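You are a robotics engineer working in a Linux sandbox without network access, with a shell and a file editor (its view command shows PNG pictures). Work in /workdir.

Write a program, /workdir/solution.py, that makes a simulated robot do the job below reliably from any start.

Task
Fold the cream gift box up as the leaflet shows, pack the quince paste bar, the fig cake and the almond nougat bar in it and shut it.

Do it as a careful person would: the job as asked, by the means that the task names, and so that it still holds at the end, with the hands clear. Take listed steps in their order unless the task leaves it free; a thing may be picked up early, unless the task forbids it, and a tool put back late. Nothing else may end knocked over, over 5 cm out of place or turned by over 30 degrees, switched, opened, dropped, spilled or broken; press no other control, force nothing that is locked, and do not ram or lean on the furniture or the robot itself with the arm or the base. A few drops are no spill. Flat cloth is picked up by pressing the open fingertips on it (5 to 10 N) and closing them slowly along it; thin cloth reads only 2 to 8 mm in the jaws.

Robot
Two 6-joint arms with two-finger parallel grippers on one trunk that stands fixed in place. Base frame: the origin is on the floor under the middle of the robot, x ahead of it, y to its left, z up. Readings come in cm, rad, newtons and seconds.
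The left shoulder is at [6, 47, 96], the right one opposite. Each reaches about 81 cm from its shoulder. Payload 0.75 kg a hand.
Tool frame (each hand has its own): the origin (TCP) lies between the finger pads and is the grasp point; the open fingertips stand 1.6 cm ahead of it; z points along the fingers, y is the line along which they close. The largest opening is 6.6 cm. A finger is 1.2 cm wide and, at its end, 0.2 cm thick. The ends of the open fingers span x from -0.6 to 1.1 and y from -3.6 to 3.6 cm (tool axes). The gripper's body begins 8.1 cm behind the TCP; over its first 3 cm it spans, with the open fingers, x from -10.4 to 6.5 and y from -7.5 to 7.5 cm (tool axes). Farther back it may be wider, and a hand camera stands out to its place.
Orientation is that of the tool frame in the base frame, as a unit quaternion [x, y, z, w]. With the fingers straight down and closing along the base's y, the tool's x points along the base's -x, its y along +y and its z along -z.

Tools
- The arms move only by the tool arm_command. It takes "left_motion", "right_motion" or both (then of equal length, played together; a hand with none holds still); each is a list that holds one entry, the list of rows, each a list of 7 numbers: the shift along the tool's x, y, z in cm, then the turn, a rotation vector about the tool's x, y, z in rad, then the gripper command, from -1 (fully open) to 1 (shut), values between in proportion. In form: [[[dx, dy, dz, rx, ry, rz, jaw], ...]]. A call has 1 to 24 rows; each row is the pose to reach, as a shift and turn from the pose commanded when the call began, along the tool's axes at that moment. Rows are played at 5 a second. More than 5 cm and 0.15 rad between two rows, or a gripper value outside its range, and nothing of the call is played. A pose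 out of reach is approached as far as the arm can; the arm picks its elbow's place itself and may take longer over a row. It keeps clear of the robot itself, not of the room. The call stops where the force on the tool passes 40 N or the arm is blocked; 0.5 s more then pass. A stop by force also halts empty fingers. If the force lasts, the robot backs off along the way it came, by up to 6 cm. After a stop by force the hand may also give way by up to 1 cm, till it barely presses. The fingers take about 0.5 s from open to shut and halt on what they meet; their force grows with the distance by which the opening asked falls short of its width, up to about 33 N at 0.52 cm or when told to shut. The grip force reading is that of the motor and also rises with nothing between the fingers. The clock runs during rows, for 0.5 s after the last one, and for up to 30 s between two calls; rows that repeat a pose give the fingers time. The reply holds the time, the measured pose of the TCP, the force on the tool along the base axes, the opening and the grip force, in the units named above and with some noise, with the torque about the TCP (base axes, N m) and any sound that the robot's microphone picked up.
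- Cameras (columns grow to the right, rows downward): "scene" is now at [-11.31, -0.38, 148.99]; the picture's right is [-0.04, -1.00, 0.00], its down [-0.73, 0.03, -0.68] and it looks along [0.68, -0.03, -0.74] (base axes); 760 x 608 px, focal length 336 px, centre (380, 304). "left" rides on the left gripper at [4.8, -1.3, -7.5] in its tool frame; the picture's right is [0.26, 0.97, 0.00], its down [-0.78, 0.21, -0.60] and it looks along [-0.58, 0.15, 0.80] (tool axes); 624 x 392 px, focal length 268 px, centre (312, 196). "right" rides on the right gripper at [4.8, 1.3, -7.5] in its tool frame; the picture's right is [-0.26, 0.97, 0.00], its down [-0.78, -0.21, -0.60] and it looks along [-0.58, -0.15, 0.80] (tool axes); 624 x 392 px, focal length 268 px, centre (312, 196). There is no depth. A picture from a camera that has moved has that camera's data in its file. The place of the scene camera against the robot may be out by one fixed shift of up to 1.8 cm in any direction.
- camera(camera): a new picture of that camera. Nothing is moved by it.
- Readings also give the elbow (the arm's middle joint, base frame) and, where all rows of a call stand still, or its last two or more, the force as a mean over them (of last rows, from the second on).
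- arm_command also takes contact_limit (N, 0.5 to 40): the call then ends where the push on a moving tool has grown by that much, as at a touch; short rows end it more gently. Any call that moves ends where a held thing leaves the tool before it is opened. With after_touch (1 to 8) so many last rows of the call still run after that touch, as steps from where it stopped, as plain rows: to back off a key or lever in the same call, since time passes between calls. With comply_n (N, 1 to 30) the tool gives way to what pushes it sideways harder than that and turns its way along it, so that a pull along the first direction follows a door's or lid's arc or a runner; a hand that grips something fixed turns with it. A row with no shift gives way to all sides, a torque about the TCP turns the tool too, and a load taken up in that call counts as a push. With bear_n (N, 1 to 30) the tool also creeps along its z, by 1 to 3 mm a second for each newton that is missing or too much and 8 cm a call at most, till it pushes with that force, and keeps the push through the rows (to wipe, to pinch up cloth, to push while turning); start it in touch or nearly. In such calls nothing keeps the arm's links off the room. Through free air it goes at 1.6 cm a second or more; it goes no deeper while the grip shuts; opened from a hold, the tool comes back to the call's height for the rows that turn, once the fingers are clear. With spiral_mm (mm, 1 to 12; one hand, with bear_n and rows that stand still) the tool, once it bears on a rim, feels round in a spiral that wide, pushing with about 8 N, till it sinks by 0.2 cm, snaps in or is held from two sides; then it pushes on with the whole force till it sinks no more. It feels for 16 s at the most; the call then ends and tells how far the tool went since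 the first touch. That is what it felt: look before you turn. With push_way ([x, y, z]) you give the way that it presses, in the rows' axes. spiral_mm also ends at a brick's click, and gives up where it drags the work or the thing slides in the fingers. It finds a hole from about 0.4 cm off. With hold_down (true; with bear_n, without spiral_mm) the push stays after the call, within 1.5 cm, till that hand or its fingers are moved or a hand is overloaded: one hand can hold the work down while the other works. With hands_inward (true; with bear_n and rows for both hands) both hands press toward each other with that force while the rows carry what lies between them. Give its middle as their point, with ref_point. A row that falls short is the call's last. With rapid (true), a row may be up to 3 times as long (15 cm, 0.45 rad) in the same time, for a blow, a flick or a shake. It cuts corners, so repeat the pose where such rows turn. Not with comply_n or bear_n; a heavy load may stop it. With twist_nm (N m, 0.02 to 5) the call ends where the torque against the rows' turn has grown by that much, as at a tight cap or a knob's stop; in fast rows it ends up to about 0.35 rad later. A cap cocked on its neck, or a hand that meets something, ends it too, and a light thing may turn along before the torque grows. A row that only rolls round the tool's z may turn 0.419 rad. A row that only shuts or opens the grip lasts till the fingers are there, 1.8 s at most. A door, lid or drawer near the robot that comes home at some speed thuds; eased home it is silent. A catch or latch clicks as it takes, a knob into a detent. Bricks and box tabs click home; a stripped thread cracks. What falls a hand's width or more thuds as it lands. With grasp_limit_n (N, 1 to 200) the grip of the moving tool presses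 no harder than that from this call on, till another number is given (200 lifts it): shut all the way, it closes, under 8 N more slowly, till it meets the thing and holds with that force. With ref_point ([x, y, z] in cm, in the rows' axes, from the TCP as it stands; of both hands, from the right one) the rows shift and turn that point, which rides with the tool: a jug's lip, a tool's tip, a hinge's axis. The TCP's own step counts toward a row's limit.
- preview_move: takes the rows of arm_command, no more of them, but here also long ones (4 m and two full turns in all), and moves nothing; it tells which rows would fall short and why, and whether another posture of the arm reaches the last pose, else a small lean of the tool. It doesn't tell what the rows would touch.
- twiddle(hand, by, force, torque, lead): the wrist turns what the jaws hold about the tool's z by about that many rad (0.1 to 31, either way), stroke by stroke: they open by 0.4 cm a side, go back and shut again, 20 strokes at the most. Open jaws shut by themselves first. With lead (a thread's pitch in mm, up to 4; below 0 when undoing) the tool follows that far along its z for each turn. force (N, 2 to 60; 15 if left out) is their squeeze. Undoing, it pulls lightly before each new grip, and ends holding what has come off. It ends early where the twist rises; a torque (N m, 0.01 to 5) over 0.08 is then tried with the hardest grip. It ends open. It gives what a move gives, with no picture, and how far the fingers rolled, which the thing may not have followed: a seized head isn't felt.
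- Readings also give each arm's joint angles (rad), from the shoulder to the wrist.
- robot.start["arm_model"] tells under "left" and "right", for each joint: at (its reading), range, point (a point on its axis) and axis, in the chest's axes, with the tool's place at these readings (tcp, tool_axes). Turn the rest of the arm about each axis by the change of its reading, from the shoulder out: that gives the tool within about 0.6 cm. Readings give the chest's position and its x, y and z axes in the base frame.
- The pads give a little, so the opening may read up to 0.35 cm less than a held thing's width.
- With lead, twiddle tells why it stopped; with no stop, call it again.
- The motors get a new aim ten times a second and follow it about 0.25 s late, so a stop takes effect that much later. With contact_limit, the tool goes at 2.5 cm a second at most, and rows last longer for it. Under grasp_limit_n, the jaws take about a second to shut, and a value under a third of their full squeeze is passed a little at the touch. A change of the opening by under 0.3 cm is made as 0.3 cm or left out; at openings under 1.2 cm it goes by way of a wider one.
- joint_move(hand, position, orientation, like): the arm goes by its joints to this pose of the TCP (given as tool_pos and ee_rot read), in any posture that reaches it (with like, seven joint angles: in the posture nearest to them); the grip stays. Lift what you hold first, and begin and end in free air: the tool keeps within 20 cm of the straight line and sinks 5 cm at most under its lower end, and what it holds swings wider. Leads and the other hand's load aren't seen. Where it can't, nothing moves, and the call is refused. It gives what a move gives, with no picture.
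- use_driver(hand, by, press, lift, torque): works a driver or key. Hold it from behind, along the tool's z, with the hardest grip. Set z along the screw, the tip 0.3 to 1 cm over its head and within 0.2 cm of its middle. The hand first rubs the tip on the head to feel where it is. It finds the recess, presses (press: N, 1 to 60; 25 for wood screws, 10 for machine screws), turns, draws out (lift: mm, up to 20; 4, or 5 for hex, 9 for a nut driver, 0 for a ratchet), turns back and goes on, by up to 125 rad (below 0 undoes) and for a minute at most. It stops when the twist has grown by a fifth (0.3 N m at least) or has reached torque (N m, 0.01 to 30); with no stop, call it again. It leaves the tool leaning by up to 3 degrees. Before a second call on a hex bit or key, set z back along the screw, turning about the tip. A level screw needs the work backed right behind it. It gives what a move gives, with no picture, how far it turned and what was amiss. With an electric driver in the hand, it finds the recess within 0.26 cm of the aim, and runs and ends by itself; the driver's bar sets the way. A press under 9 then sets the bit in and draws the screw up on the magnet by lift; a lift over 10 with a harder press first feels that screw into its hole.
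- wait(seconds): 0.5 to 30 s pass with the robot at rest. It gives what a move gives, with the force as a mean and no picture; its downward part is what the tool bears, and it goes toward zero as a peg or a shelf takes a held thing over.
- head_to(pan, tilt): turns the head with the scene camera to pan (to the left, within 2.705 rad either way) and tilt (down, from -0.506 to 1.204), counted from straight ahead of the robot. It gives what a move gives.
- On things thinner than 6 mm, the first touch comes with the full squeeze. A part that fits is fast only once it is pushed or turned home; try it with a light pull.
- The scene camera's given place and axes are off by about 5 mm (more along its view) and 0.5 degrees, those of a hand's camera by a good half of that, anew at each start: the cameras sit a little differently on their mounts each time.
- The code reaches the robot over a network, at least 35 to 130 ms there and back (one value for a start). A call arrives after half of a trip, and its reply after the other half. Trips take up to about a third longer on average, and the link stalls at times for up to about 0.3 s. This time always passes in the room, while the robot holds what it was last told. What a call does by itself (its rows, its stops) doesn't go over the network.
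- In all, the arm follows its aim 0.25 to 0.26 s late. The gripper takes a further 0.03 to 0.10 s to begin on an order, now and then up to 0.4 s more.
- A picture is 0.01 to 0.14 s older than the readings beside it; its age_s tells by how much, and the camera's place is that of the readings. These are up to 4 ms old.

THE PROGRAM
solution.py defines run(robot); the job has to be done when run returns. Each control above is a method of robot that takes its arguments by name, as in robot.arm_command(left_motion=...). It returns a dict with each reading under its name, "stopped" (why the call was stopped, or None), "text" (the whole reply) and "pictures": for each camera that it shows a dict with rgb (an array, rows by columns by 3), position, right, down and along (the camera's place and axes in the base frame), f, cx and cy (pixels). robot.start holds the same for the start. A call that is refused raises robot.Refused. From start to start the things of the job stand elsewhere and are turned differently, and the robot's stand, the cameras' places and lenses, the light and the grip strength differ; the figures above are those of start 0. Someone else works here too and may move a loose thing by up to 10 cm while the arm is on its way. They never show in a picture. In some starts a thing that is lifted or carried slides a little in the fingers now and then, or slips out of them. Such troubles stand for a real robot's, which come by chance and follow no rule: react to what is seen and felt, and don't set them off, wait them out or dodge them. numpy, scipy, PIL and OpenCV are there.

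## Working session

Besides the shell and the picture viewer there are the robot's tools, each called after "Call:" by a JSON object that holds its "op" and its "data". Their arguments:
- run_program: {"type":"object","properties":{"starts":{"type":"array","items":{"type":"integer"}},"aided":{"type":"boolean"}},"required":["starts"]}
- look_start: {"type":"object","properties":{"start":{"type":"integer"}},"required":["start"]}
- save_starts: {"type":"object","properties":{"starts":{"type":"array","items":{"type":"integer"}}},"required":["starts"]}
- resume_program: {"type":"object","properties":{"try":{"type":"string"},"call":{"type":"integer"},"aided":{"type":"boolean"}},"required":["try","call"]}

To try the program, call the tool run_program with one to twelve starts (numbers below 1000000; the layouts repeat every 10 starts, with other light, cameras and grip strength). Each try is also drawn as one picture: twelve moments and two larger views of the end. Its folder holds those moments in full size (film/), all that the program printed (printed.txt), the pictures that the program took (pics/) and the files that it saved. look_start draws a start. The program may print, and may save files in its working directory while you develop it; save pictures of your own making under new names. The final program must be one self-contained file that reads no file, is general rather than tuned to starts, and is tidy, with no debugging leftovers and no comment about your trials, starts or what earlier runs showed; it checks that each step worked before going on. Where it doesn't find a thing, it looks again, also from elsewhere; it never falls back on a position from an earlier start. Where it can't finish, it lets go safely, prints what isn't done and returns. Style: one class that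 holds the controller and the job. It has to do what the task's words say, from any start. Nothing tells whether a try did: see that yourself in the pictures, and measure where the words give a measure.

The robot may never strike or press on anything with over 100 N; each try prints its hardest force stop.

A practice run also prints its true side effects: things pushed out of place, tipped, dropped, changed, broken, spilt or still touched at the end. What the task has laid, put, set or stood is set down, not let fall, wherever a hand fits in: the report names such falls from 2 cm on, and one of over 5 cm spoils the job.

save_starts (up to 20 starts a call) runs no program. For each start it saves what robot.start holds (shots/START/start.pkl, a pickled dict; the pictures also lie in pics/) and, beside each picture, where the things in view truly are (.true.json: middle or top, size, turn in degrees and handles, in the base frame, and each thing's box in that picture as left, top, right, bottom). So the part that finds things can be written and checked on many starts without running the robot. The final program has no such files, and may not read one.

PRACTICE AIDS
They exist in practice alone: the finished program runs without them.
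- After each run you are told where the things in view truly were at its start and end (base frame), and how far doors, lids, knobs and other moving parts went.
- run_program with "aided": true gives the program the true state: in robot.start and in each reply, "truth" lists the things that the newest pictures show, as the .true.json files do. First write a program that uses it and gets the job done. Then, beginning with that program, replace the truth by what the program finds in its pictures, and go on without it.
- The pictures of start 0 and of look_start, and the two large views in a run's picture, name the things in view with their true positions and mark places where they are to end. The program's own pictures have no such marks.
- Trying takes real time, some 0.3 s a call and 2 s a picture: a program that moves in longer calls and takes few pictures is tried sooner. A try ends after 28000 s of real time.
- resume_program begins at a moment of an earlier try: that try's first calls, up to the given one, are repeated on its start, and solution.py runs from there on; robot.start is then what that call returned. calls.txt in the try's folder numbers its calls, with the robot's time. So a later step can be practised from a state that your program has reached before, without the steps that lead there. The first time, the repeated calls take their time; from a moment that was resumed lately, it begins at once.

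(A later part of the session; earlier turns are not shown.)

```bash
cd /workdir && wc -l src/*.py && cat src/a_head.py
```

```text
  375 src/a_head.py
  428 src/b_core.py
  376 src/c_fold.py
  145 src/d_pack.py
  124 src/e_shut.py
   69 src/f_job.py
  106 src/z_dev.py
 1623 total
"""Folds a roll-end gift box from its flat blank, packs three sweets in it and shuts it.

Lengths are in cm, angles in degrees (joint angles in rad), forces in N. The box frame has its
origin on the table under the middle of the box's floor, u to the right, v to the lid, z up.
"""
import itertools

import cv2
import numpy as np
from scipy.ndimage import gaussian_filter, map_coordinates
from scipy.optimize import least_squares
from scipy.spatial.transform import Rotation

HANDS = {"left": -1, "right": 1}
OTHER = {"left": "right", "right": "left"}
UP = np.array([0.0, 0.0, 1.0])


class Failure(Exception):
    """A step of the job could not be done."""


class OutOfReach(Failure):
    """An arm cannot take the pose asked of it."""


def unit(v):
    return np.asarray(v, float) / np.linalg.norm(v)


def wrap(angle, period=360.0):
    return (angle + period / 2) % period - period / 2


def cosd(angle):
    return np.cos(np.radians(angle))


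def sind(angle):
    return np.sin(np.radians(angle))


def rx(angle):
    c, s = cosd(angle), sind(angle)
    return np.array([[1, 0, 0], [0, c, -s], [0, s, c]])


def ry(angle):
    c, s = cosd(angle), sind(angle)
    return np.array([[c, 0, s], [0, 1, 0], [-s, 0, c]])


def rz(angle):
    c, s = cosd(angle), sind(angle)
    return np.array([[c, -s, 0], [s, c, 0], [0, 0, 1]])


def from_rotvec(v):
    return cv2.Rodrigues(np.array(v, float))[0]


def to_rotvec(matrix):
    return Rotation.from_matrix(matrix).as_rotvec()


# ---------------------------------------------------------------------------------------- arms

SHOULDER = np.array([6.0, -47.0, 96.0])
MIRROR = np.diag([1.0, -1.0, 1.0])
FINGERS_DOWN = np.diag([-1.0, 1.0, -1.0])
FLANGE = np.array([[0.0, 0, 1], [0, 1, 0], [-1, 0, 0]])
TIP = np.array([0.36, 0.0, 1.6])  # midway between the fingertips, in the tool frame
OPEN = 6.6
HAND_CORNERS = np.array([(x, y, z) for x, reach, z in ((-10.4, 2.3, -9.5), (-2.8, 7.5, -8.1), (2.5, 7.5, -8.1), (6.5, 2.4, -7.2))
                         for y in (-reach, reach)])
JOINT_LAG = np.array([0.002, 0.0135, 0.007, 0.003, 0.003, 0.003])  # friction over stiffness
JOINT_SAG = np.array([0.0, 0.013, -0.006, 0.0, 0.005, 0.0])
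JOINT_STIFFNESS = np.array([85.0, 280.0, 270.0, 45.0, 100.0, 15.0])  # N m / rad


def lean(azimuth, elevation, roll=0.0):
    """Tool axes with the wrist in this direction from the fingertips; at roll 0 the jaws are level."""
    return rz(azimuth + 180) @ ry(elevation - 90) @ FINGERS_DOWN @ rz(roll)


def forward(hand, q):
    """Fingertip point and tool axes at these joint angles."""
    a = np.degrees(q)
    upper = rz(a[0]) @ ry(a[1])
    fore = upper @ ry(a[2] - 90)
    axes = fore @ rx(a[3]) @ ry(a[4]) @ rx(a[5]) @ FLANGE
    tip = SHOULDER + upper @ [6, 0, 30] + fore @ [30, 0, 0] + axes @ (TIP + [0, 0, 20])
    return (MIRROR @ tip, MIRROR @ axes @ MIRROR) if hand == "left" else (tip, axes)


def inverse(hand, tip, axes):
    """Joint angles for this fingertip point and these tool axes."""
    if hand == "left":
        tip, axes = MIRROR @ tip, MIRROR @ axes @ MIRROR
    wrist = tip - axes @ (TIP + [0, 0, 20]) - SHOULDER
    upper, fore, crook = np.hypot(6, 30), 30.0, np.arctan2(6, 30)
    if np.linalg.norm(wrist) > 59.9:
        raise OutOfReach(f"the {hand} arm is too short")
    bend = np.arccos((wrist @ wrist - upper ** 2 - fore ** 2) / (2 * upper * fore))
    waist = np.arctan2(wrist[1], wrist[0])
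    shoulder = (np.arctan2(np.hypot(*wrist[:2]), wrist[2]) - crook
                - np.arctan2(fore * np.sin(bend), upper + fore * np.cos(bend)))
    local = (rz(np.degrees(waist)) @ ry(np.degrees(shoulder + bend + crook) - 90)).T @ axes
    pitch = np.arccos(np.clip(local[0, 2], -1, 1))
    twist = np.arctan2(local[1, 2], -local[2, 2])
    jaws = (rx(np.degrees(twist)) @ ry(np.degrees(pitch))).T @ local[:, 1]
    roll = np.arctan2(jaws[2], jaws[1])
    if shoulder > 1.17 or not 0.1 < pitch < 2.12 or max(abs(twist), abs(roll)) > 2.95:
        raise OutOfReach(f"a joint of the {hand} arm is at its limit: {np.round([shoulder, twist, pitch, roll], 2)}")
    return np.array([waist, shoulder, bend + crook, twist, pitch, roll])


def command_row(start, end, jaw):
    """The row of an arm command that leads from one (tip, axes) to another."""
    shift = start[1].T @ (end[0] - end[1] @ TIP - start[0]) + TIP
    return np.r_[shift, to_rotvec(start[1].T @ end[1]), np.clip(1 - 2 * jaw / OPEN, -1, 1)].tolist()


def levers(hand, q):
    """For each joint, how the fingertip point moves per radian."""
    tip = forward(hand, q)[0]
    return np.array([forward(hand, q + 1e-5 * e)[0] - tip for e in np.eye(6)]) / 1e-5


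# ----------------------------------------------------------------------------------------- box

CARD = 0.3
HALF_DEPTH = 5.75
LID_HINGE = np.array([0.0, 5.8, 5.43])
FRONT = np.array([0.0, -1.0, 0.0])


def both_halves(points):
    return points + [(-u, v) for u, v in points[::-1]]


def make_panels():
    """Each panel's parent, a point on its crease, the way outward from it, and its flat outline."""
    panels = {
        "floor": (None, (0, 0), (1, 0), both_halves([(10.33, -5.75), (10.33, 5.75)])),
        "front": ("floor", (0, -5.75), (0, -1), both_halves([(9.98, -11.05), (9.98, -5.75)])),
        "back": ("floor", (0, 5.75), (0, 1), both_halves([(9.98, 5.75), (9.98, 11.03)])),
        "lid": ("back", (0, 11.03), (0, 1), both_halves([(9.2, 11.03), (9.2, 22.2)])),
        "tuck": ("lid", (0, 22.2), (0, 1), both_halves([(8.85, 22.2), (8.85, 25.2), (8.3, 26.4), (7.0, 26.95)])),
    }
    ear = [(9.98, 5.95), (15.0, 5.95), (15.5, 6.2), (15.5, 9.3), (12.8, 10.7), (9.98, 10.95)]
    for hand, side in HANDS.items():
        for name, parent, outline in (
                ("front ear", "front", [(u, -v) for u, v in ear]),
                ("back ear", "back", ear),
                ("outer", "floor", [(10.33, -5.75), (15.64, -5.75), (15.64, 5.75), (10.33, 5.75)]),
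                ("top", f"{hand} outer", [(15.64, -5.6), (16.3, -5.6), (16.3, 5.6), (15.64, 5.6)]),
                ("inner", f"{hand} top", [(16.3, -5.45), (21.6, -5.3), (21.6, 5.3), (16.3, 5.45)]),
                ("wing", "lid", [(9.2, 11.1), (11.2, 12.2), (13.0, 14.6), (13.8, 17.2), (13.8, 20.3), (9.2, 21.6)])):
            panels[f"{hand} {name}"] = (parent, (side * outline[0][0], 0), (side, 0),
                                        [(side * u, v) for u, v in outline])
    return {name: (parent, np.array([*point, CARD / 2]), np.array([*way, 0.0]),
                   np.array([(u, v, CARD / 2) for u, v in outline]))
            for name, (parent, point, way, outline) in panels.items()}


PANELS = make_panels()


def panel_frames(folds):
    """For each panel, the turn and shift that take its flat points to where these folds put them."""
    frames = {None: (np.eye(3), np.zeros(3))}
    for name, (parent, point, way, _) in PANELS.items():
        turn, shift = frames[parent]
        fold = from_rotvec(np.array([way[1], -way[0], 0]) * np.radians(folds.get(name, 0.0)))
        frames[name] = (turn @ fold, shift + turn @ (point - fold @ point))
    return frames


def rim_samples(outline, spacing=0.4):
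    """Points along a convex outline, with the edge's direction and its outward normal at each."""
    rows = []
    for a, b in zip(outline, np.roll(outline, -1, 0)):
        count = int(np.linalg.norm(b - a) / spacing)
        normal = np.cross(unit(b - a), UP)
        normal *= np.sign(normal @ (a - outline.mean(0)))
        rows += [(a + (b - a) * (k + 0.5) / count, unit(b - a), normal) for k in range(count)]
    return np.array(rows)


RIMS = {name: rim_samples(panel[3]) for name, panel in PANELS.items()}
RIM_OWNER = np.concatenate([np.full(len(rim), k) for k, rim in enumerate(RIMS.values())])
RIM = np.concatenate(list(RIMS.values()))


def folded(folds, points, owners):
    """Flat points of the blank, each on the panel with that number, after folding."""
    frames = panel_frames(folds)
    turns = np.array([frames[name][0] for name in PANELS])
    shifts = np.array([frames[name][1] for name in PANELS])
    return np.einsum("nij,nj->ni", turns[owners], points) + shifts[owners]


# ------------------------------------------------------------------------------------ pictures

# outlines of the two fingertips as the right hand's camera sees them, in the tool frame
FINGER_OUTLINES = np.array([[(0.6, 4.15, 1.62), (0.88, 3.3, 1.62), (-0.16, 3.3, 1.62), (-1.21, 3.68, 1.62)],
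                            [(0.6, -4.37, 1.62), (0.88, -3.3, 1.62), (-0.16, -3.3, 1.62), (-1.3, -4.04, 1.62)]])


def project(view, pose, points):
    """Pixels of these points for a camera at this pose (position, axes); nan behind the camera."""
    d = (points - pose[0]) @ pose[1]
    depth = np.where(d[..., 2:] > 1.0, d[..., 2:], np.nan)
    return view["centre"] + view["f"] * d[..., :2] / depth


def on_plane(view, pose, pixels, height):
    """The points at this height that these pixels show; far away for pixels above the horizon."""
    rays = (pixels - view["centre"]) / view["f"] @ pose[1][:, :2].T + pose[1][:, 2]
    return pose[0] + rays * (height - pose[0][2]) / np.minimum(rays[..., 2:], -1e-3)


def sample(image, pixels):
    pixels = np.nan_to_num(pixels, nan=-9.0)
    return map_coordinates(image, [pixels[..., 1], pixels[..., 0]], order=1, cval=0.0)


def silhouette(view, pose, folds):
    """Mask of the pixels that the card covers."""
    mask = np.zeros(view["blue"].shape, np.uint8)
    frames = panel_frames(folds)
    for name, panel in PANELS.items():
        turn, shift = frames[name]
        corners = np.concatenate([panel[3] + CARD / 2 * UP, panel[3] - CARD / 2 * UP]) @ turn.T + shift
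        pixels = project(view, pose, corners)
        if np.isfinite(pixels).all():
            cv2.fillConvexPoly(mask, cv2.convexHull(np.int32(pixels * 16)), 1, shift=4)
    return mask


def match_rim(view, pose, folds, reach):
    """Finds the card's edge against the table within reach pixels of where it is expected.

    Returns the flat points that were found, their panels, their pixels and the edge's normals.
    """
    def seen(points):
        return project(view, pose, folded(folds, points, RIM_OWNER))

    middle = seen(RIM[:, 0])
    normal = (seen(RIM[:, 0] + 0.05 * RIM[:, 1]) - middle)[:, ::-1] * [1, -1]
    normal /= np.linalg.norm(normal, axis=1, keepdims=True) + 1e-9
    normal *= np.sign(((seen(RIM[:, 0] + 0.05 * RIM[:, 2]) - middle) * normal).sum(1))[:, None]
    face = np.sign(((seen(RIM[:, 0] + 0.05 * UP) - middle) * normal).sum(1))
    points = RIM[:, 0] + np.nan_to_num(face)[:, None] * CARD / 2 * UP
    pixels = seen(points)
    covered = silhouette(view, pose, folds).astype(np.float32)
    keep = np.isfinite(pixels + normal).all(1)
    keep &= (sample(covered, pixels + 2 * normal) < 0.3) & (sample(covered, pixels + 4 * normal) < 0.3)
    points, owners, pixels, normal = points[keep], RIM_OWNER[keep], pixels[keep], normal[keep]

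    steps = np.arange(-reach - 3, reach + 3.1, 0.5)
    line = pixels[:, None] + normal[:, None] * steps[:, None]
    blue, card, wood = (sample(view[key], line) for key in ("blue", "card", "wood"))
    drop = (blue[:, 4:-8] - blue[:, 8:-4]) * (card[:, :-12] > 0.5) * (wood[:, 12:] > 0.5)
    best = np.argmax(drop * np.exp(-0.5 * (steps[6:-6] / reach) ** 2), 1).clip(1, drop.shape[1] - 2)
    before, peak, after = (drop[np.arange(len(best)), best + k] for k in (-1, 0, 1))
    offset = steps[6:-6][best] + 0.5 * np.clip(0.5 * (before - after) / np.minimum(before - 2 * peak + after, -1e-3), -1, 1)
    good = peak > 14
    return points[good], owners[good], (pixels + normal * offset[:, None])[good], normal[good]


def edge_support(view, slopes, pose, folds, name):
    """How much of the rim of this panel, and of those that hang on it, lies on edges in the picture."""
    family = {name}
    for child, panel in PANELS.items():
        family |= {child} if panel[0] in family else set()
    own = np.isin(RIM_OWNER, [k for k, panel in enumerate(PANELS) if panel in family])
    first, second = (project(view, pose, folded(folds, RIM[own, 0] + k * RIM[own, 1], RIM_OWNER[own])) for k in (0, 0.4))
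    along = np.nan_to_num(second - first)
    length = np.linalg.norm(along, axis=1)
    normal = along[:, ::-1] * [1, -1] / (length[:, None] + 1e-9)
    reach = 2 if view["camera"] in HANDS else 1
    right, down = (sample(slope, first[:, None] + normal[:, None] * np.arange(-reach, reach + 1)[:, None])
                   for slope in slopes)
    across = abs(right * normal[:, :1] + down * normal[:, 1:]) - 0.5 * abs(right * normal[:, 1:] - down * normal[:, :1])
    return (across.max(1) / 0.04).clip(0, 1) @ np.minimum(length, 1)


def align(views, state, spread, reaches):
    """Fits the parameters x so that the card's outline lies on its edges in all the views.

    state(x) gives the cameras' poses in the box frame and the folds; spread is how far each
    parameter may well be from zero. Returns x, its covariance and the number of edge points that fit.
    """
    x = np.zeros(len(spread))
    prior = np.diag(1 / np.square(spread))
    information, fitting = prior, 0
    for reach in reaches:
        poses, folds = state(x)
        matches = [match_rim(view, pose, folds, reach) for view, pose in zip(views, poses)]

        def errors(y):
            poses, folds = state(y)
            return np.nan_to_num(np.concatenate([
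                ((project(view, pose, folded(folds, points, owners)) - pixels) * normal).sum(1)
                for view, pose, (points, owners, pixels, normal) in zip(views, poses, matches)]))

        error = errors(x)
        slopes = np.column_stack([(errors(x + 1e-3 * s * e) - error) / (1e-3 * s)
                                  for s, e in zip(spread, np.eye(len(x)))])
        for _ in range(5):
            weight = 0.2 / ((0.2 * reach) ** 2 + error ** 2)
            information = slopes.T @ (slopes * weight[:, None]) + prior
            step = -np.linalg.solve(information, slopes.T @ (weight * error) + prior @ x)
            x, error = x + step, error + slopes @ step
        fitting = int((abs(error) < 1.0).sum())
    return x, np.linalg.inv(information), fitting


def find_finger(view, pixels):
    """How far a fingertip's outline lies in the picture from these pixels."""
    points, normals = [], []
    for a, b in zip(pixels, pixels[1:]):
        normal = unit((b - a)[::-1] * [1, -1])
        normals += [normal * np.sign(normal @ (a - pixels.mean(0)))] * 12
        points += list(a + (b - a) * np.linspace(0.1, 0.9, 12)[:, None])
    points, normals = np.array(points), np.array(normals)
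    shift = np.zeros(2)
    for span, step in ((24, 1.0), (1.2, 0.15)):
        grid = shift + np.array(list(itertools.product(np.arange(-span, span + 0.01, step), repeat=2)))
        inside, outside = (sample(view["red"], grid[:, None] + points + k * normals) for k in (-1, 1))
        dark = sample(view["red"], grid[:, None] + points - 4 * normals) < 70
        shift = grid[np.argmax((np.sqrt((outside - inside).clip(0)) * dark).sum(1))]
    return shift


# ------------------------------------------------------------------------------------- packets

WRAPPERS = {"quince paste bar": (0.585, 0.304, 0.111), "fig cake": (0.385, 0.23, 0.385),
            "almond nougat bar": (0.308, 0.452, 0.24)}  # shares of red, green and blue
PACKET = np.array([7.8, 4.2, 2.1])


def grasp_height(axes):
    """How far over the table the fingertips' middle has to be, so that the lower one keeps off it."""
    return 0.8 + 0.6 * abs(axes[2, 1])


def match_packet(view, pose, name, middle, span, cell, yaws):
    """Looks for a packet's top, a white label in a frame of its wrapper's colour, within span of this point.

    Returns how well it fits, and the x, y and yaw at which it fits best.
    """
    half, reach = int(6 / cell), int((span + 6) / cell)
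    x, y = np.mgrid[-reach:reach + 1, -reach:reach + 1] * cell
    pixels = project(view, pose, middle + np.dstack([x, y, 0 * x]))
    rgb = np.dstack([sample(view[key], pixels) for key in ("red", "green", "blue")])
    light = rgb.sum(2)
    wrapper, white = (np.clip(1.6 - np.linalg.norm(rgb / (light[..., None] + 1) - colour, axis=2) / 0.06, 0, 1)
                      for colour in (WRAPPERS[name], 1 / 3))
    layers = np.float32(np.dstack([wrapper, white * np.clip(light / 200 - 0.7, 0, 1)]))
    x, y = np.mgrid[-half:half + 1, -half:half + 1] * cell
    best = (0.0, None)
    for yaw in yaws:
        along, across = abs(x * cosd(yaw) + y * sind(yaw)), abs(y * cosd(yaw) - x * sind(yaw))
        top, label = (np.clip(np.minimum(part * PACKET[0] - along, part * PACKET[1] - across) / cell + 0.5, 0, 1)
                      for part in (0.5, 0.35))
        round_it = np.maximum(along - PACKET[0] / 2, across - PACKET[1] / 2) > 1.4
        frame, label, round_it = (mask / mask.sum() for mask in (top - label, label, round_it))
        shape = np.float32(np.dstack([frame + 0.2 * label - round_it, 0.8 * label - 0.6 * frame - 0.2 * round_it]))
        _, score, _, (column, row) = cv2.minMaxLoc(cv2.matchTemplate(layers, shape, cv2.TM_CCORR))
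        if score > best[0]:
            best = (score, np.array([*(middle[:2] + (np.array([row, column]) + half - reach) * cell), yaw]))
    return best
```

```bash
cd /workdir && cat src/b_core.py
```

```text
def to_table(view, pose, height, key, cell=0.5):
    """A layer of the view as a map of the plane at this height: rows along x, columns along y."""
    x, y = np.meshgrid(np.arange(*MAP_X, cell), np.arange(*MAP_Y, cell), indexing="ij")
    return sample(view[key], project(view, pose, np.stack([x, y, np.full_like(x, height)], -1)))


MAP_X, MAP_Y = (-10.0, 95.0), (-70.0, 70.0)
PRESS_POINTS = [np.array([side * u, v, CARD]) for side in (-1, 1) for u, v in (
    (19, 0), (13, 0), (12.7, -8.3), (12.7, 8.3), (11.3, 18), (6, 24.5), (7, -8.4), (7, 13), (7, 0))]
BLANK_MIDDLE = np.array([0.0, 6.0, 0.0])
HOLD_FORCE = 17.0
TUCK_ROLL = 0
SLOTS = (-5.4, 0.0, 5.4)  # u of the packets in the box
ASIDE = np.array([22.0, -3.0, 15.0])  # where a hand is clear of the box, in the box frame


class BoxPacker:
    """Drives both arms and does the job."""

    def __init__(self, robot):
        self.robot = robot
        self.reading = robot.start
        self.offset = {hand: np.zeros(6) for hand in HANDS}  # true joint angles less the readings
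        self.mount_error = {camera: np.zeros(6) for camera in (*HANDS, "scene")}
        self.white = {}
        self.goal, self.aim, self.way, self.push, self.jaw = {}, {}, {}, {}, {}
        for hand in HANDS:
            self.resync(hand)
            self.jaw[hand] = self.width(hand)
        self.sightings, self.fingertips, self.stations = [], [], []
        self.origin, self.yaw, self.folds = np.zeros(3), 0.0, {}
        self.clicks, self.latched, self.ready = 0, set(), False

    # ------------------------------------------------------------------------------------ motion

    def joints(self, hand):
        return np.array(self.reading[f"{hand}_joint angles"])[[0, 1, 3, 4, 5, 6]]

    def width(self, hand):
        return self.reading[f"{hand}_gripper_width"]

    def where(self, hand):
        return forward(hand, self.joints(hand) + self.offset[hand])

    def resync(self, hand):
        """Takes the arm's measured posture as its commanded one, as the robot does after a stop."""
        self.goal[hand] = self.joints(hand) + self.offset[hand]
        self.aim[hand] = self.joints(hand) - JOINT_SAG
        self.way[hand], self.push[hand] = np.zeros(6), np.zeros(3)

    def rows(self, hand, waypoints, step):
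        """Straight lines through the waypoints (tip, axes, jaw, push), cut into rows; None keeps a value."""
        last = [*forward(hand, self.goal[hand]), self.jaw[hand], self.push[hand]]
        rows = []
        for waypoint in waypoints:
            tip, axes, jaw, push = [old if new is None else np.asarray(new, float)
                                    for old, new in itertools.zip_longest(last, waypoint)]
            turn = to_rotvec(last[1].T @ axes)
            count = int(np.ceil(max(1, np.linalg.norm(tip - last[0]) / step - 1e-6, np.linalg.norm(turn) / 0.11,
                                    np.linalg.norm(push - last[3]) / 5)))
            for part in np.arange(1, count + 1) / count:
                q = inverse(hand, last[0] + part * (tip - last[0]), last[1] @ from_rotvec(part * turn))
                rows.append((q, last[2] + part * (jaw - last[2]), last[3] + part * (push - last[3])))
            last = [tip, axes, jaw, push]
        return rows

    def joint_rows(self, hand, tip, axes, jaw):
        """Rows for a straight flight in which the wrist's joints turn evenly, so that it cannot flip."""
        start, end = self.goal[hand], inverse(hand, tip, axes)
        first = last = forward(hand, start)
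        rows, q = [], start
        for part in np.linspace(0, 1, 300)[1:-1]:
            q = q + (end - start) / 299
            q[:3] += np.linalg.solve(levers(hand, q)[:3].T, first[0] + part * (tip - first[0]) - forward(hand, q)[0])
            pose = forward(hand, q)
            if np.linalg.norm(pose[0] - last[0]) > 3.0 or np.linalg.norm(to_rotvec(last[1].T @ pose[1])) > 0.1:
                rows.append((q, jaw, np.zeros(3)))
                last = pose
        return rows + [(end, jaw, np.zeros(3))]

    def play(self, paths, hold=0, settle=False, **options):
        """Plays rows on one arm or both, leading each joint by its friction; False after a stop."""
        length = max(map(len, paths.values())) + hold
        for first in range(0, length, 24):
            motions = {}
            for hand, path in paths.items():
                start, motion = forward(hand, self.aim[hand]), []
                for k in range(first, min(first + 24, length)):
                    q, jaw, push = path[min(k, len(path) - 1)]
                    self.way[hand] = np.clip(self.way[hand] + (q - self.goal[hand]) / 0.002, -1, 1)
                    self.aim[hand] = (q - self.offset[hand] - JOINT_SAG + JOINT_LAG * self.way[hand]
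                                      + levers(hand, q) @ push / 100 / JOINT_STIFFNESS)
                    self.goal[hand], self.jaw[hand], self.push[hand] = q, float(jaw), push
                    motion.append(command_row(start, forward(hand, self.aim[hand]), jaw))
                motions[f"{hand}_motion"] = [motion]
            try:
                self.reading = self.robot.arm_command(**motions, **options)
            except self.robot.Refused as refusal:
                raise Failure(f"a move was refused: {refusal}") from refusal
            self.clicks += self.reading["text"].partition("heard:")[2].count("click")
            if self.reading["stopped"] or "out of reach" in self.reading["text"]:
                for hand in paths:
                    self.resync(hand)
                return False
        if settle:
            for hand in paths:
                error = self.joints(hand) + self.offset[hand] - self.goal[hand]
                self.aim[hand] = self.aim[hand] + 0.7 * error * (abs(self.way[hand]) > 0.99)
        return True

    def can_follow(self, hand, postures):
        """Asks the robot whether the arm can pass through these joint angles without meeting the robot itself."""
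        postures = [*np.linspace(self.goal[hand], postures[0], 7)[1:-1], *postures]
        motion = [command_row(forward(hand, self.aim[hand]), forward(hand, q - self.offset[hand] - JOINT_SAG), OPEN)
                  for q in postures]
        try:
            return "fall short" not in self.robot.preview_move(**{f"{hand}_motion": [motion]})["text"]
        except self.robot.Refused:
            return False

    def move(self, hand, *waypoints, step=3.0, **options):
        return self.play({hand: self.rows(hand, waypoints, step)}, **options)

    def touch(self, hand, *waypoints, **options):
        """A move that has to reach its end."""
        if not self.move(hand, *waypoints, **options):
            raise Failure(f"the {hand} hand was stopped")

    def move_both(self, waypoints, step=3.0, **options):
        """Moves the hands together, so that they pass each of their waypoints at the same time."""
        return self.play({hand: self.rows(hand, points, step) for hand, points in waypoints.items()}, **options)

    def fly(self, targets):
        """Takes hands through free air to (tip, axes, jaw)."""
        paths = {}
        for hand, target in targets.items():
            try:
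                paths[hand] = self.rows(hand, [target], 3.5)
                if abs(np.diff([self.goal[hand]] + [row[0] for row in paths[hand]], axis=0)).max() > 0.3:
                    raise OutOfReach("the wrist would flip")
            except OutOfReach:
                paths[hand] = self.joint_rows(hand, *target[:3])
        if not self.play(paths, hold=1, settle=True):
            raise Failure("an arm was stopped on its way")

    def at(self, point):
        return self.origin + rz(self.yaw) @ point

    def pose(self, hand, point, axes, jaw=0.0, finger=(0, 0, 0), push=(0, 0, 0)):
        """A waypoint from values in the box frame, given as for the right hand and mirrored for the left.

        The point is midway between the fingertips, or on the one that lies more in the direction finger.
        """
        flip = rz(self.yaw) @ np.diag([HANDS[hand], 1.0, 1.0])
        tip = point - axes[:, 1] * np.sign(axes[:, 1] @ finger) * jaw / 2
        return self.origin + flip @ tip, flip @ axes @ np.diag([1.0, HANDS[hand], 1.0]), jaw, flip @ push

    def room_pose(self, hand, point, azimuth, elevation, roll=0.0):
        """The same from values in the base frame, with the height counted from the table."""
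        flip = MIRROR if hand == "left" else np.eye(3)
        return flip @ point + self.origin[2] * UP, flip @ lean(azimuth, elevation, roll) @ flip

    def park(self):
        self.fly({hand: (*self.room_pose(hand, (27, -41, 99 - self.origin[2]), -160, 85), OPEN) for hand in HANDS})

    # ------------------------------------------------------------------------------------ seeing

    def take(self, camera):
        """A new picture, white-balanced and split into the layers that the searches use."""
        picture = self.robot.camera(camera=camera)["pictures"][camera]
        rgb = gaussian_filter(picture["rgb"].astype(np.float32), (0.7, 0.7, 0))
        bright = (rgb[..., 0] > 150) & (rgb[..., 2] > 0.64 * rgb[..., 0])
        if camera not in self.white and bright.sum() > 3000:
            self.white[camera] = np.median(rgb[bright], 0)
        red, green, blue = np.moveaxis(rgb * 205 / self.white.get(camera, np.array([210, 200, 180])), -1, 0)
        axes = Rotation.from_matrix(np.column_stack([picture[key] for key in ("right", "down", "along")])).as_matrix()
        view = {"camera": camera, "f": picture["f"], "centre": np.array([picture["cx"], picture["cy"]]) - 0.5,
                "mount": (np.array(picture["position"]), axes), "q": None,
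                "red": red, "green": green, "blue": blue,
                "card": np.float32((blue > 0.66 * red) & (red > 78) & (green > 0.8 * red)),
                "wood": np.float32((blue < 0.6 * red) & (red > 40) & (green < 0.88 * red))}
        if camera in HANDS:
            view["q"] = self.joints(camera)
            tip, tool = forward(camera, view["q"])
            view["mount"] = (tool.T @ (view["mount"][0] - tip) + TIP, tool.T @ axes)
        return view

    @staticmethod
    def mounted(view, error):
        return view["mount"][0] + error[:3], view["mount"][1] @ from_rotvec(error[3:])

    def camera_pose(self, view, offset=None, mount_error=None):
        """Where the camera truly was, in the base frame."""
        camera = view["camera"]
        position, axes = self.mounted(view, (mount_error or self.mount_error)[camera])
        if camera not in HANDS:
            return position, axes
        tip, tool = forward(camera, view["q"] + (offset or self.offset)[camera])
        return tip + tool @ (position - TIP), tool @ axes

    @staticmethod
    def in_box_frame(pose, origin, yaw):
        return rz(-yaw) @ (pose[0] - origin), rz(-yaw) @ pose[1]

    def search_blank(self, view):
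        """Looks for the flat blank's shape all over the table, and for the table's height by its size."""
        pose, best = self.camera_pose(view), (0.0, None, None)
        heights = [self.origin[2]] if self.stations else np.arange(66.0, 84.0, 2.0)
        shapes = {}
        for yaw in range(-180, 180, 4):
            shape = np.zeros((65, 65), np.uint8)
            for panel in PANELS.values():
                cv2.fillConvexPoly(shape, np.int32(((panel[3] @ rz(yaw).T)[:, 1::-1] + 32) * 16), 1, shift=4)
            ring = cv2.dilate(shape, np.ones((7, 7), np.uint8)) - shape
            shapes[yaw] = np.float32(shape / shape.sum() - ring / ring.sum())
        for height in heights:
            signs = np.float32(to_table(view, pose, height, "card", 1.0) - to_table(view, pose, height, "wood", 1.0))
            for yaw, shape in shapes.items():
                _, score, _, (column, row) = cv2.minMaxLoc(cv2.matchTemplate(signs, shape, cv2.TM_CCORR))
                if score > best[0]:
                    best = (score, np.array([MAP_X[0] + row + 32, MAP_Y[0] + column + 32, height]), yaw)
        if best[0] < 0.85:
            return False
        _, self.origin, self.yaw = best
        return self.track([view], reaches=(6, 4, 3, 2), slack=2.0) > 60

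    def track(self, views, free=(), reaches=(12, 8, 5, 3, 2), slack=1.0):
        """Refines the box's place and the folds named in free; returns how many edge points agree."""
        cameras = [self.camera_pose(view) for view in views]

        def unpack(x):
            return (self.origin + [x[0], x[1], 0], self.yaw + x[2],
                    {**self.folds, **{name: self.folds.get(name, 0.0) + d for name, d in zip(free, x[3:])}})

        def state(x):
            origin, yaw, folds = unpack(x)
            return [self.in_box_frame(camera, origin, yaw) for camera in cameras], folds

        x, _, fitting = align(views, state, np.r_[slack, slack, 3 * slack, [6.0] * len(free)], reaches)
        self.origin, self.yaw, self.folds = unpack(x)
        return fitting

    def sight(self, view):
        """Notes where the camera stood against the flat blank, and where it saw the fingertips."""
        position, axes = self.in_box_frame(self.camera_pose(view), self.origin, self.yaw)
        own = view["camera"] in HANDS

        def state(x):
            return [(position + x[:3], from_rotvec(x[3:]) @ axes)], {}

        spread = [1.0] * 3 + [0.06] * 3 if own else [3.0] * 3 + [0.04] * 3
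        x, covariance, fitting = align([view], state, np.array(spread),
                                       (35, 25, 15, 8, 5, 3, 2) if own else (6, 4, 3, 2))
        note = {key: view[key] for key in ("camera", "q", "mount", "f", "centre")}
        if fitting > 45:
            noise = np.diag(np.square([0.05] * 3 + [0.002] * 3)) if own else 0.0
            self.sightings.append({**note, "pose": state(x)[0][0], "station": len(self.stations) - 1,
                                   "weight": np.linalg.inv(np.linalg.cholesky(covariance + noise))})
        if own and self.width(view["camera"]) > OPEN - 0.1:
            for outline in FINGER_OUTLINES * [1, HANDS[view["camera"]], 1]:
                pixels = project(view, view["mount"], outline)
                self.fingertips.append({**note, "point": outline[1:3].mean(0), "pixel": find_finger(view, pixels)
                                        + project(view, view["mount"], outline[1:3].mean(0))})

    def calibrate(self):
        """Fits joint offsets, camera mounts, table height and the blank's places to all the sightings."""
        spread = np.r_[[0.04] * 12, ([0.25] * 3 + [0.005] * 3) * 2, [1.2] * 3 + [0.009] * 3]

        def unpack(x):
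            return (dict(zip(HANDS, x[:12].reshape(2, 6))), dict(zip(self.mount_error, x[12:30].reshape(3, 6))),
                    x[30], x[31:].reshape(-1, 3))

        def errors(x):
            offset, mount_error, height, stations = unpack(x)
            rows = [x[:30] / spread]
            for note in self.sightings:
                bx, by, yaw = stations[note["station"]]
                position, axes = self.in_box_frame(self.camera_pose(note, offset, mount_error), [bx, by, height], yaw)
                rows.append(note["weight"] @ np.r_[position - note["pose"][0], to_rotvec(axes @ note["pose"][1].T)])
            for note in self.fingertips:
                mount = self.mounted(note, mount_error[note["camera"]])
                rows.append((project(note, mount, note["point"]) - note["pixel"]) / 1.5)
            return np.concatenate(rows)

        start = np.r_[np.ravel(list(self.offset.values())), np.ravel(list(self.mount_error.values())),
                      self.origin[2], np.ravel(self.stations)]
        fit = least_squares(errors, start, loss="soft_l1", f_scale=2.0, x_scale="jac", max_nfev=30)
        offset, self.mount_error, height, stations = unpack(fit.x)
        for hand in HANDS:
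            self.goal[hand] = self.goal[hand] + offset[hand] - self.offset[hand]
        self.offset, self.stations = offset, list(stations)
        self.origin, self.yaw = np.array([*stations[-1][:2], height]), stations[-1][2]
        return fit

    def find_blank(self):
        """Finds the flat blank in the scene camera, moving the arms out of the way if need be."""
        for attempt in range(3):
            view = self.take("scene")
            if self.search_blank(view):
                return view
            self.fly({hand: (*self.room_pose(hand, (26, -44, 99 + 3 * attempt - self.origin[2]), -170, 85), OPEN) for hand in HANDS})
        raise Failure("the flat box is not to be seen")

    def survey(self, poses):
        """Takes pictures of the blank from these poses of both hands and calibrates the robot with them."""
        for _ in range(3):
            view = self.find_blank()
            origin, yaw, count = self.origin, self.yaw, len(self.sightings)
            self.stations.append(np.array([*origin[:2], yaw]))
            self.sight(view)
            for pose in poses:
                self.fly({hand: (*self.room_pose(hand, *pose), OPEN) for hand in HANDS})
                for hand in HANDS:
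                    self.sight(self.take(hand))
            self.park()
            self.find_blank()
            if np.linalg.norm(self.origin - origin) < 0.3 and abs(wrap(self.yaw - yaw)) < 1.0:
                return self.calibrate()
            del self.sightings[count:], self.stations[-1]
        raise Failure("the box does not lie still")

    def map_table(self, view):
        """Notes the part of the table that is seen to be there, and where the things at its back begin."""
        pose = self.camera_pose(view)
        wood = np.uint8(to_table(view, pose, self.origin[2], "wood", 1.0) > 0.5)
        _, labels, stats, _ = cv2.connectedComponentsWithStats(cv2.morphologyEx(wood, cv2.MORPH_OPEN, np.ones((3, 3))))
        areas = stats[1:, cv2.CC_STAT_AREA]
        rows, columns = np.nonzero(np.isin(labels, 1 + np.flatnonzero(areas > 0.25 * areas.max())))
        self.table = cv2.convexHull(np.float32(np.c_[rows + MAP_X[0], columns + MAP_Y[0]]))
        blank = silhouette(view, self.in_box_frame(pose, self.origin, self.yaw), self.folds)
        view["other"] = view["card"] * (1 - cv2.dilate(blank, np.ones((7, 7), np.uint8)))
        x = np.arange(*MAP_X, 0.5)
        middle = abs(np.arange(*MAP_Y, 0.5)) < 25
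        blocked = (to_table(view, pose, self.origin[2], "other")[:, middle] > 0.5).sum(1) > 16
        self.far = x[np.argmax((blocked & (x > 50)) | (x > 80))]

    # ------------------------------------------------------------------------- moving the blank

    def work_place(self):
        """Origin and yaw for the box, lid away from the robot; while the lid lies flat, it is turned a little to fit in."""
        if self.folds.get("back", 0) > 30:
            return np.array([37.5, 0.0, self.origin[2]]), -90.0
        return np.array([min(self.far - 28.8, 37.0), 2.0, self.origin[2]]), -76.0

    def blank_path(self, middle, turn, count):
        """The blank's origin and yaw while its middle goes straight to this place and it turns so far."""
        start = self.at(BLANK_MIDDLE)
        return [(start + part * (middle - start) - rz(self.yaw + part * turn) @ BLANK_MIDDLE, self.yaw + part * turn)
                for part in np.linspace(0, 1, count)]

    def plan_drag(self, middle, turn):
        """The two points, as far apart as can be, by which the hands can take the blank along that path."""
        path = self.blank_path(middle, turn, 4)
        farthest = [(origin + RIM[::4, 0] @ rz(yaw).T)[:, 0].max() for origin, yaw in path]
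        if max(farthest) > max(self.far - 1.0, farthest[0] + 0.1):
            return None
        tracks = {hand: [] for hand in HANDS}
        for hand, point in itertools.product(HANDS, PRESS_POINTS):
            track = np.array([origin + rz(yaw) @ point for origin, yaw in path])
            try:
                for tip in track:
                    inverse(hand, tip, self.drag_axes(hand))
            except OutOfReach:
                continue
            if all(tip[0] > 28 and cv2.pointPolygonTest(self.table, tuple(map(float, tip[:2])), True) > 1 for tip in track):
                tracks[hand].append((point, track))
        pairs = [(np.linalg.norm(a - b), {"left": a, "right": b})
                 for (a, left), (b, right) in itertools.product(tracks["left"], tracks["right"])
                 if (left - right)[:, 1].min() > 9]
        apart, points = max(pairs, key=lambda pair: pair[0], default=(0, None))
        return points if apart > 22 or abs(turn) < 15 else None

    def drag_axes(self, hand):
        return self.room_pose(hand, (0, 0, 0), -112, 58)[1]

    def drag(self, points, middle, turn):
        """Presses two fingertips on the blank and slides it over the table."""
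        path = self.blank_path(middle, turn, 9)
        tracks = {hand: np.array([origin + rz(yaw) @ point for origin, yaw in path]) + 0.3 * UP
                  for hand, point in points.items()}
        self.fly({hand: (track[0] + 7 * UP, self.drag_axes(hand), 0.0) for hand, track in tracks.items()})
        self.move_both({hand: [(track[0] + 1.5 * UP,)] for hand, track in tracks.items()}, step=1.5, settle=True)
        self.move_both({hand: [(track[0],), (None, None, None, -10 * UP)] for hand, track in tracks.items()}, step=0.5)
        pace = max(np.linalg.norm(np.diff(track, axis=0), axis=1).max() for track in tracks.values())
        paths = {}
        for hand, track in tracks.items():
            fine = np.array([np.interp(np.linspace(0, 8, int(8 * pace) + 4), range(9), c) for c in track.T]).T
            paths[hand] = [(b, None, None, 5 * (b - a) / (np.linalg.norm(b - a) + 0.05) - 10 * UP)
                           for a, b in zip(fine, fine[1:])]
        self.play({hand: [(inverse(hand, tip, self.drag_axes(hand)), 0.0, push) for tip, _, _, push in path]
                   for hand, path in paths.items()}, hold=1)
        self.move_both({hand: [(self.where(hand)[0], None, None, np.zeros(3)), (self.where(hand)[0] + 7 * UP,)]
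                        for hand in HANDS}, step=2.0)
        self.origin, self.yaw = path[-1]

    def place_blank(self):
        """Slides and turns the flat blank to where both arms can work on it, with its lid away from the robot."""
        for _ in range(12):
            self.map_table(self.find_blank())
            origin, yaw = self.work_place()
            goal, needed = origin + rz(yaw) @ BLANK_MIDDLE, wrap(yaw - self.yaw)
            pivot = np.array([min(self.far - 26.5, 43.0), 0.0, self.origin[2]])
            if abs(needed) < 4 and np.linalg.norm(self.origin - origin) < 1.5:
                return
            for limit in (60, 48, 36, 24, 12, 0):
                turn = np.clip(needed, -limit, limit)
                middle = goal if turn == needed else pivot
                points = self.plan_drag(middle, turn)
                if points:
                    self.drag(points, middle, turn)
                    self.park()
                    break
        raise Failure("the flat box could not be brought into place")

    def prepare(self):
        self.robot.head_to(pan=0.0, tilt=0.95)
        self.park()
        self.survey([((36, -14, 20), -130, 85, 0), ((42, -15, 16), -100, 62, 35), ((33, -13, 17), -130, 60, 80)])
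        self.map_table(self.find_blank())
        self.mark("surveyed")
        self.clear_room()
        self.mark("cleared")
        self.place_blank()
        self.survey([((38, -17, 9), -90, 35, 90), ((48, -14, 11), -90, 45, 90), ((36, -11, 11), -110, 65, 0),
                     ((38, -12, 13), -150, 55, 60)])
        self.ready = True
```

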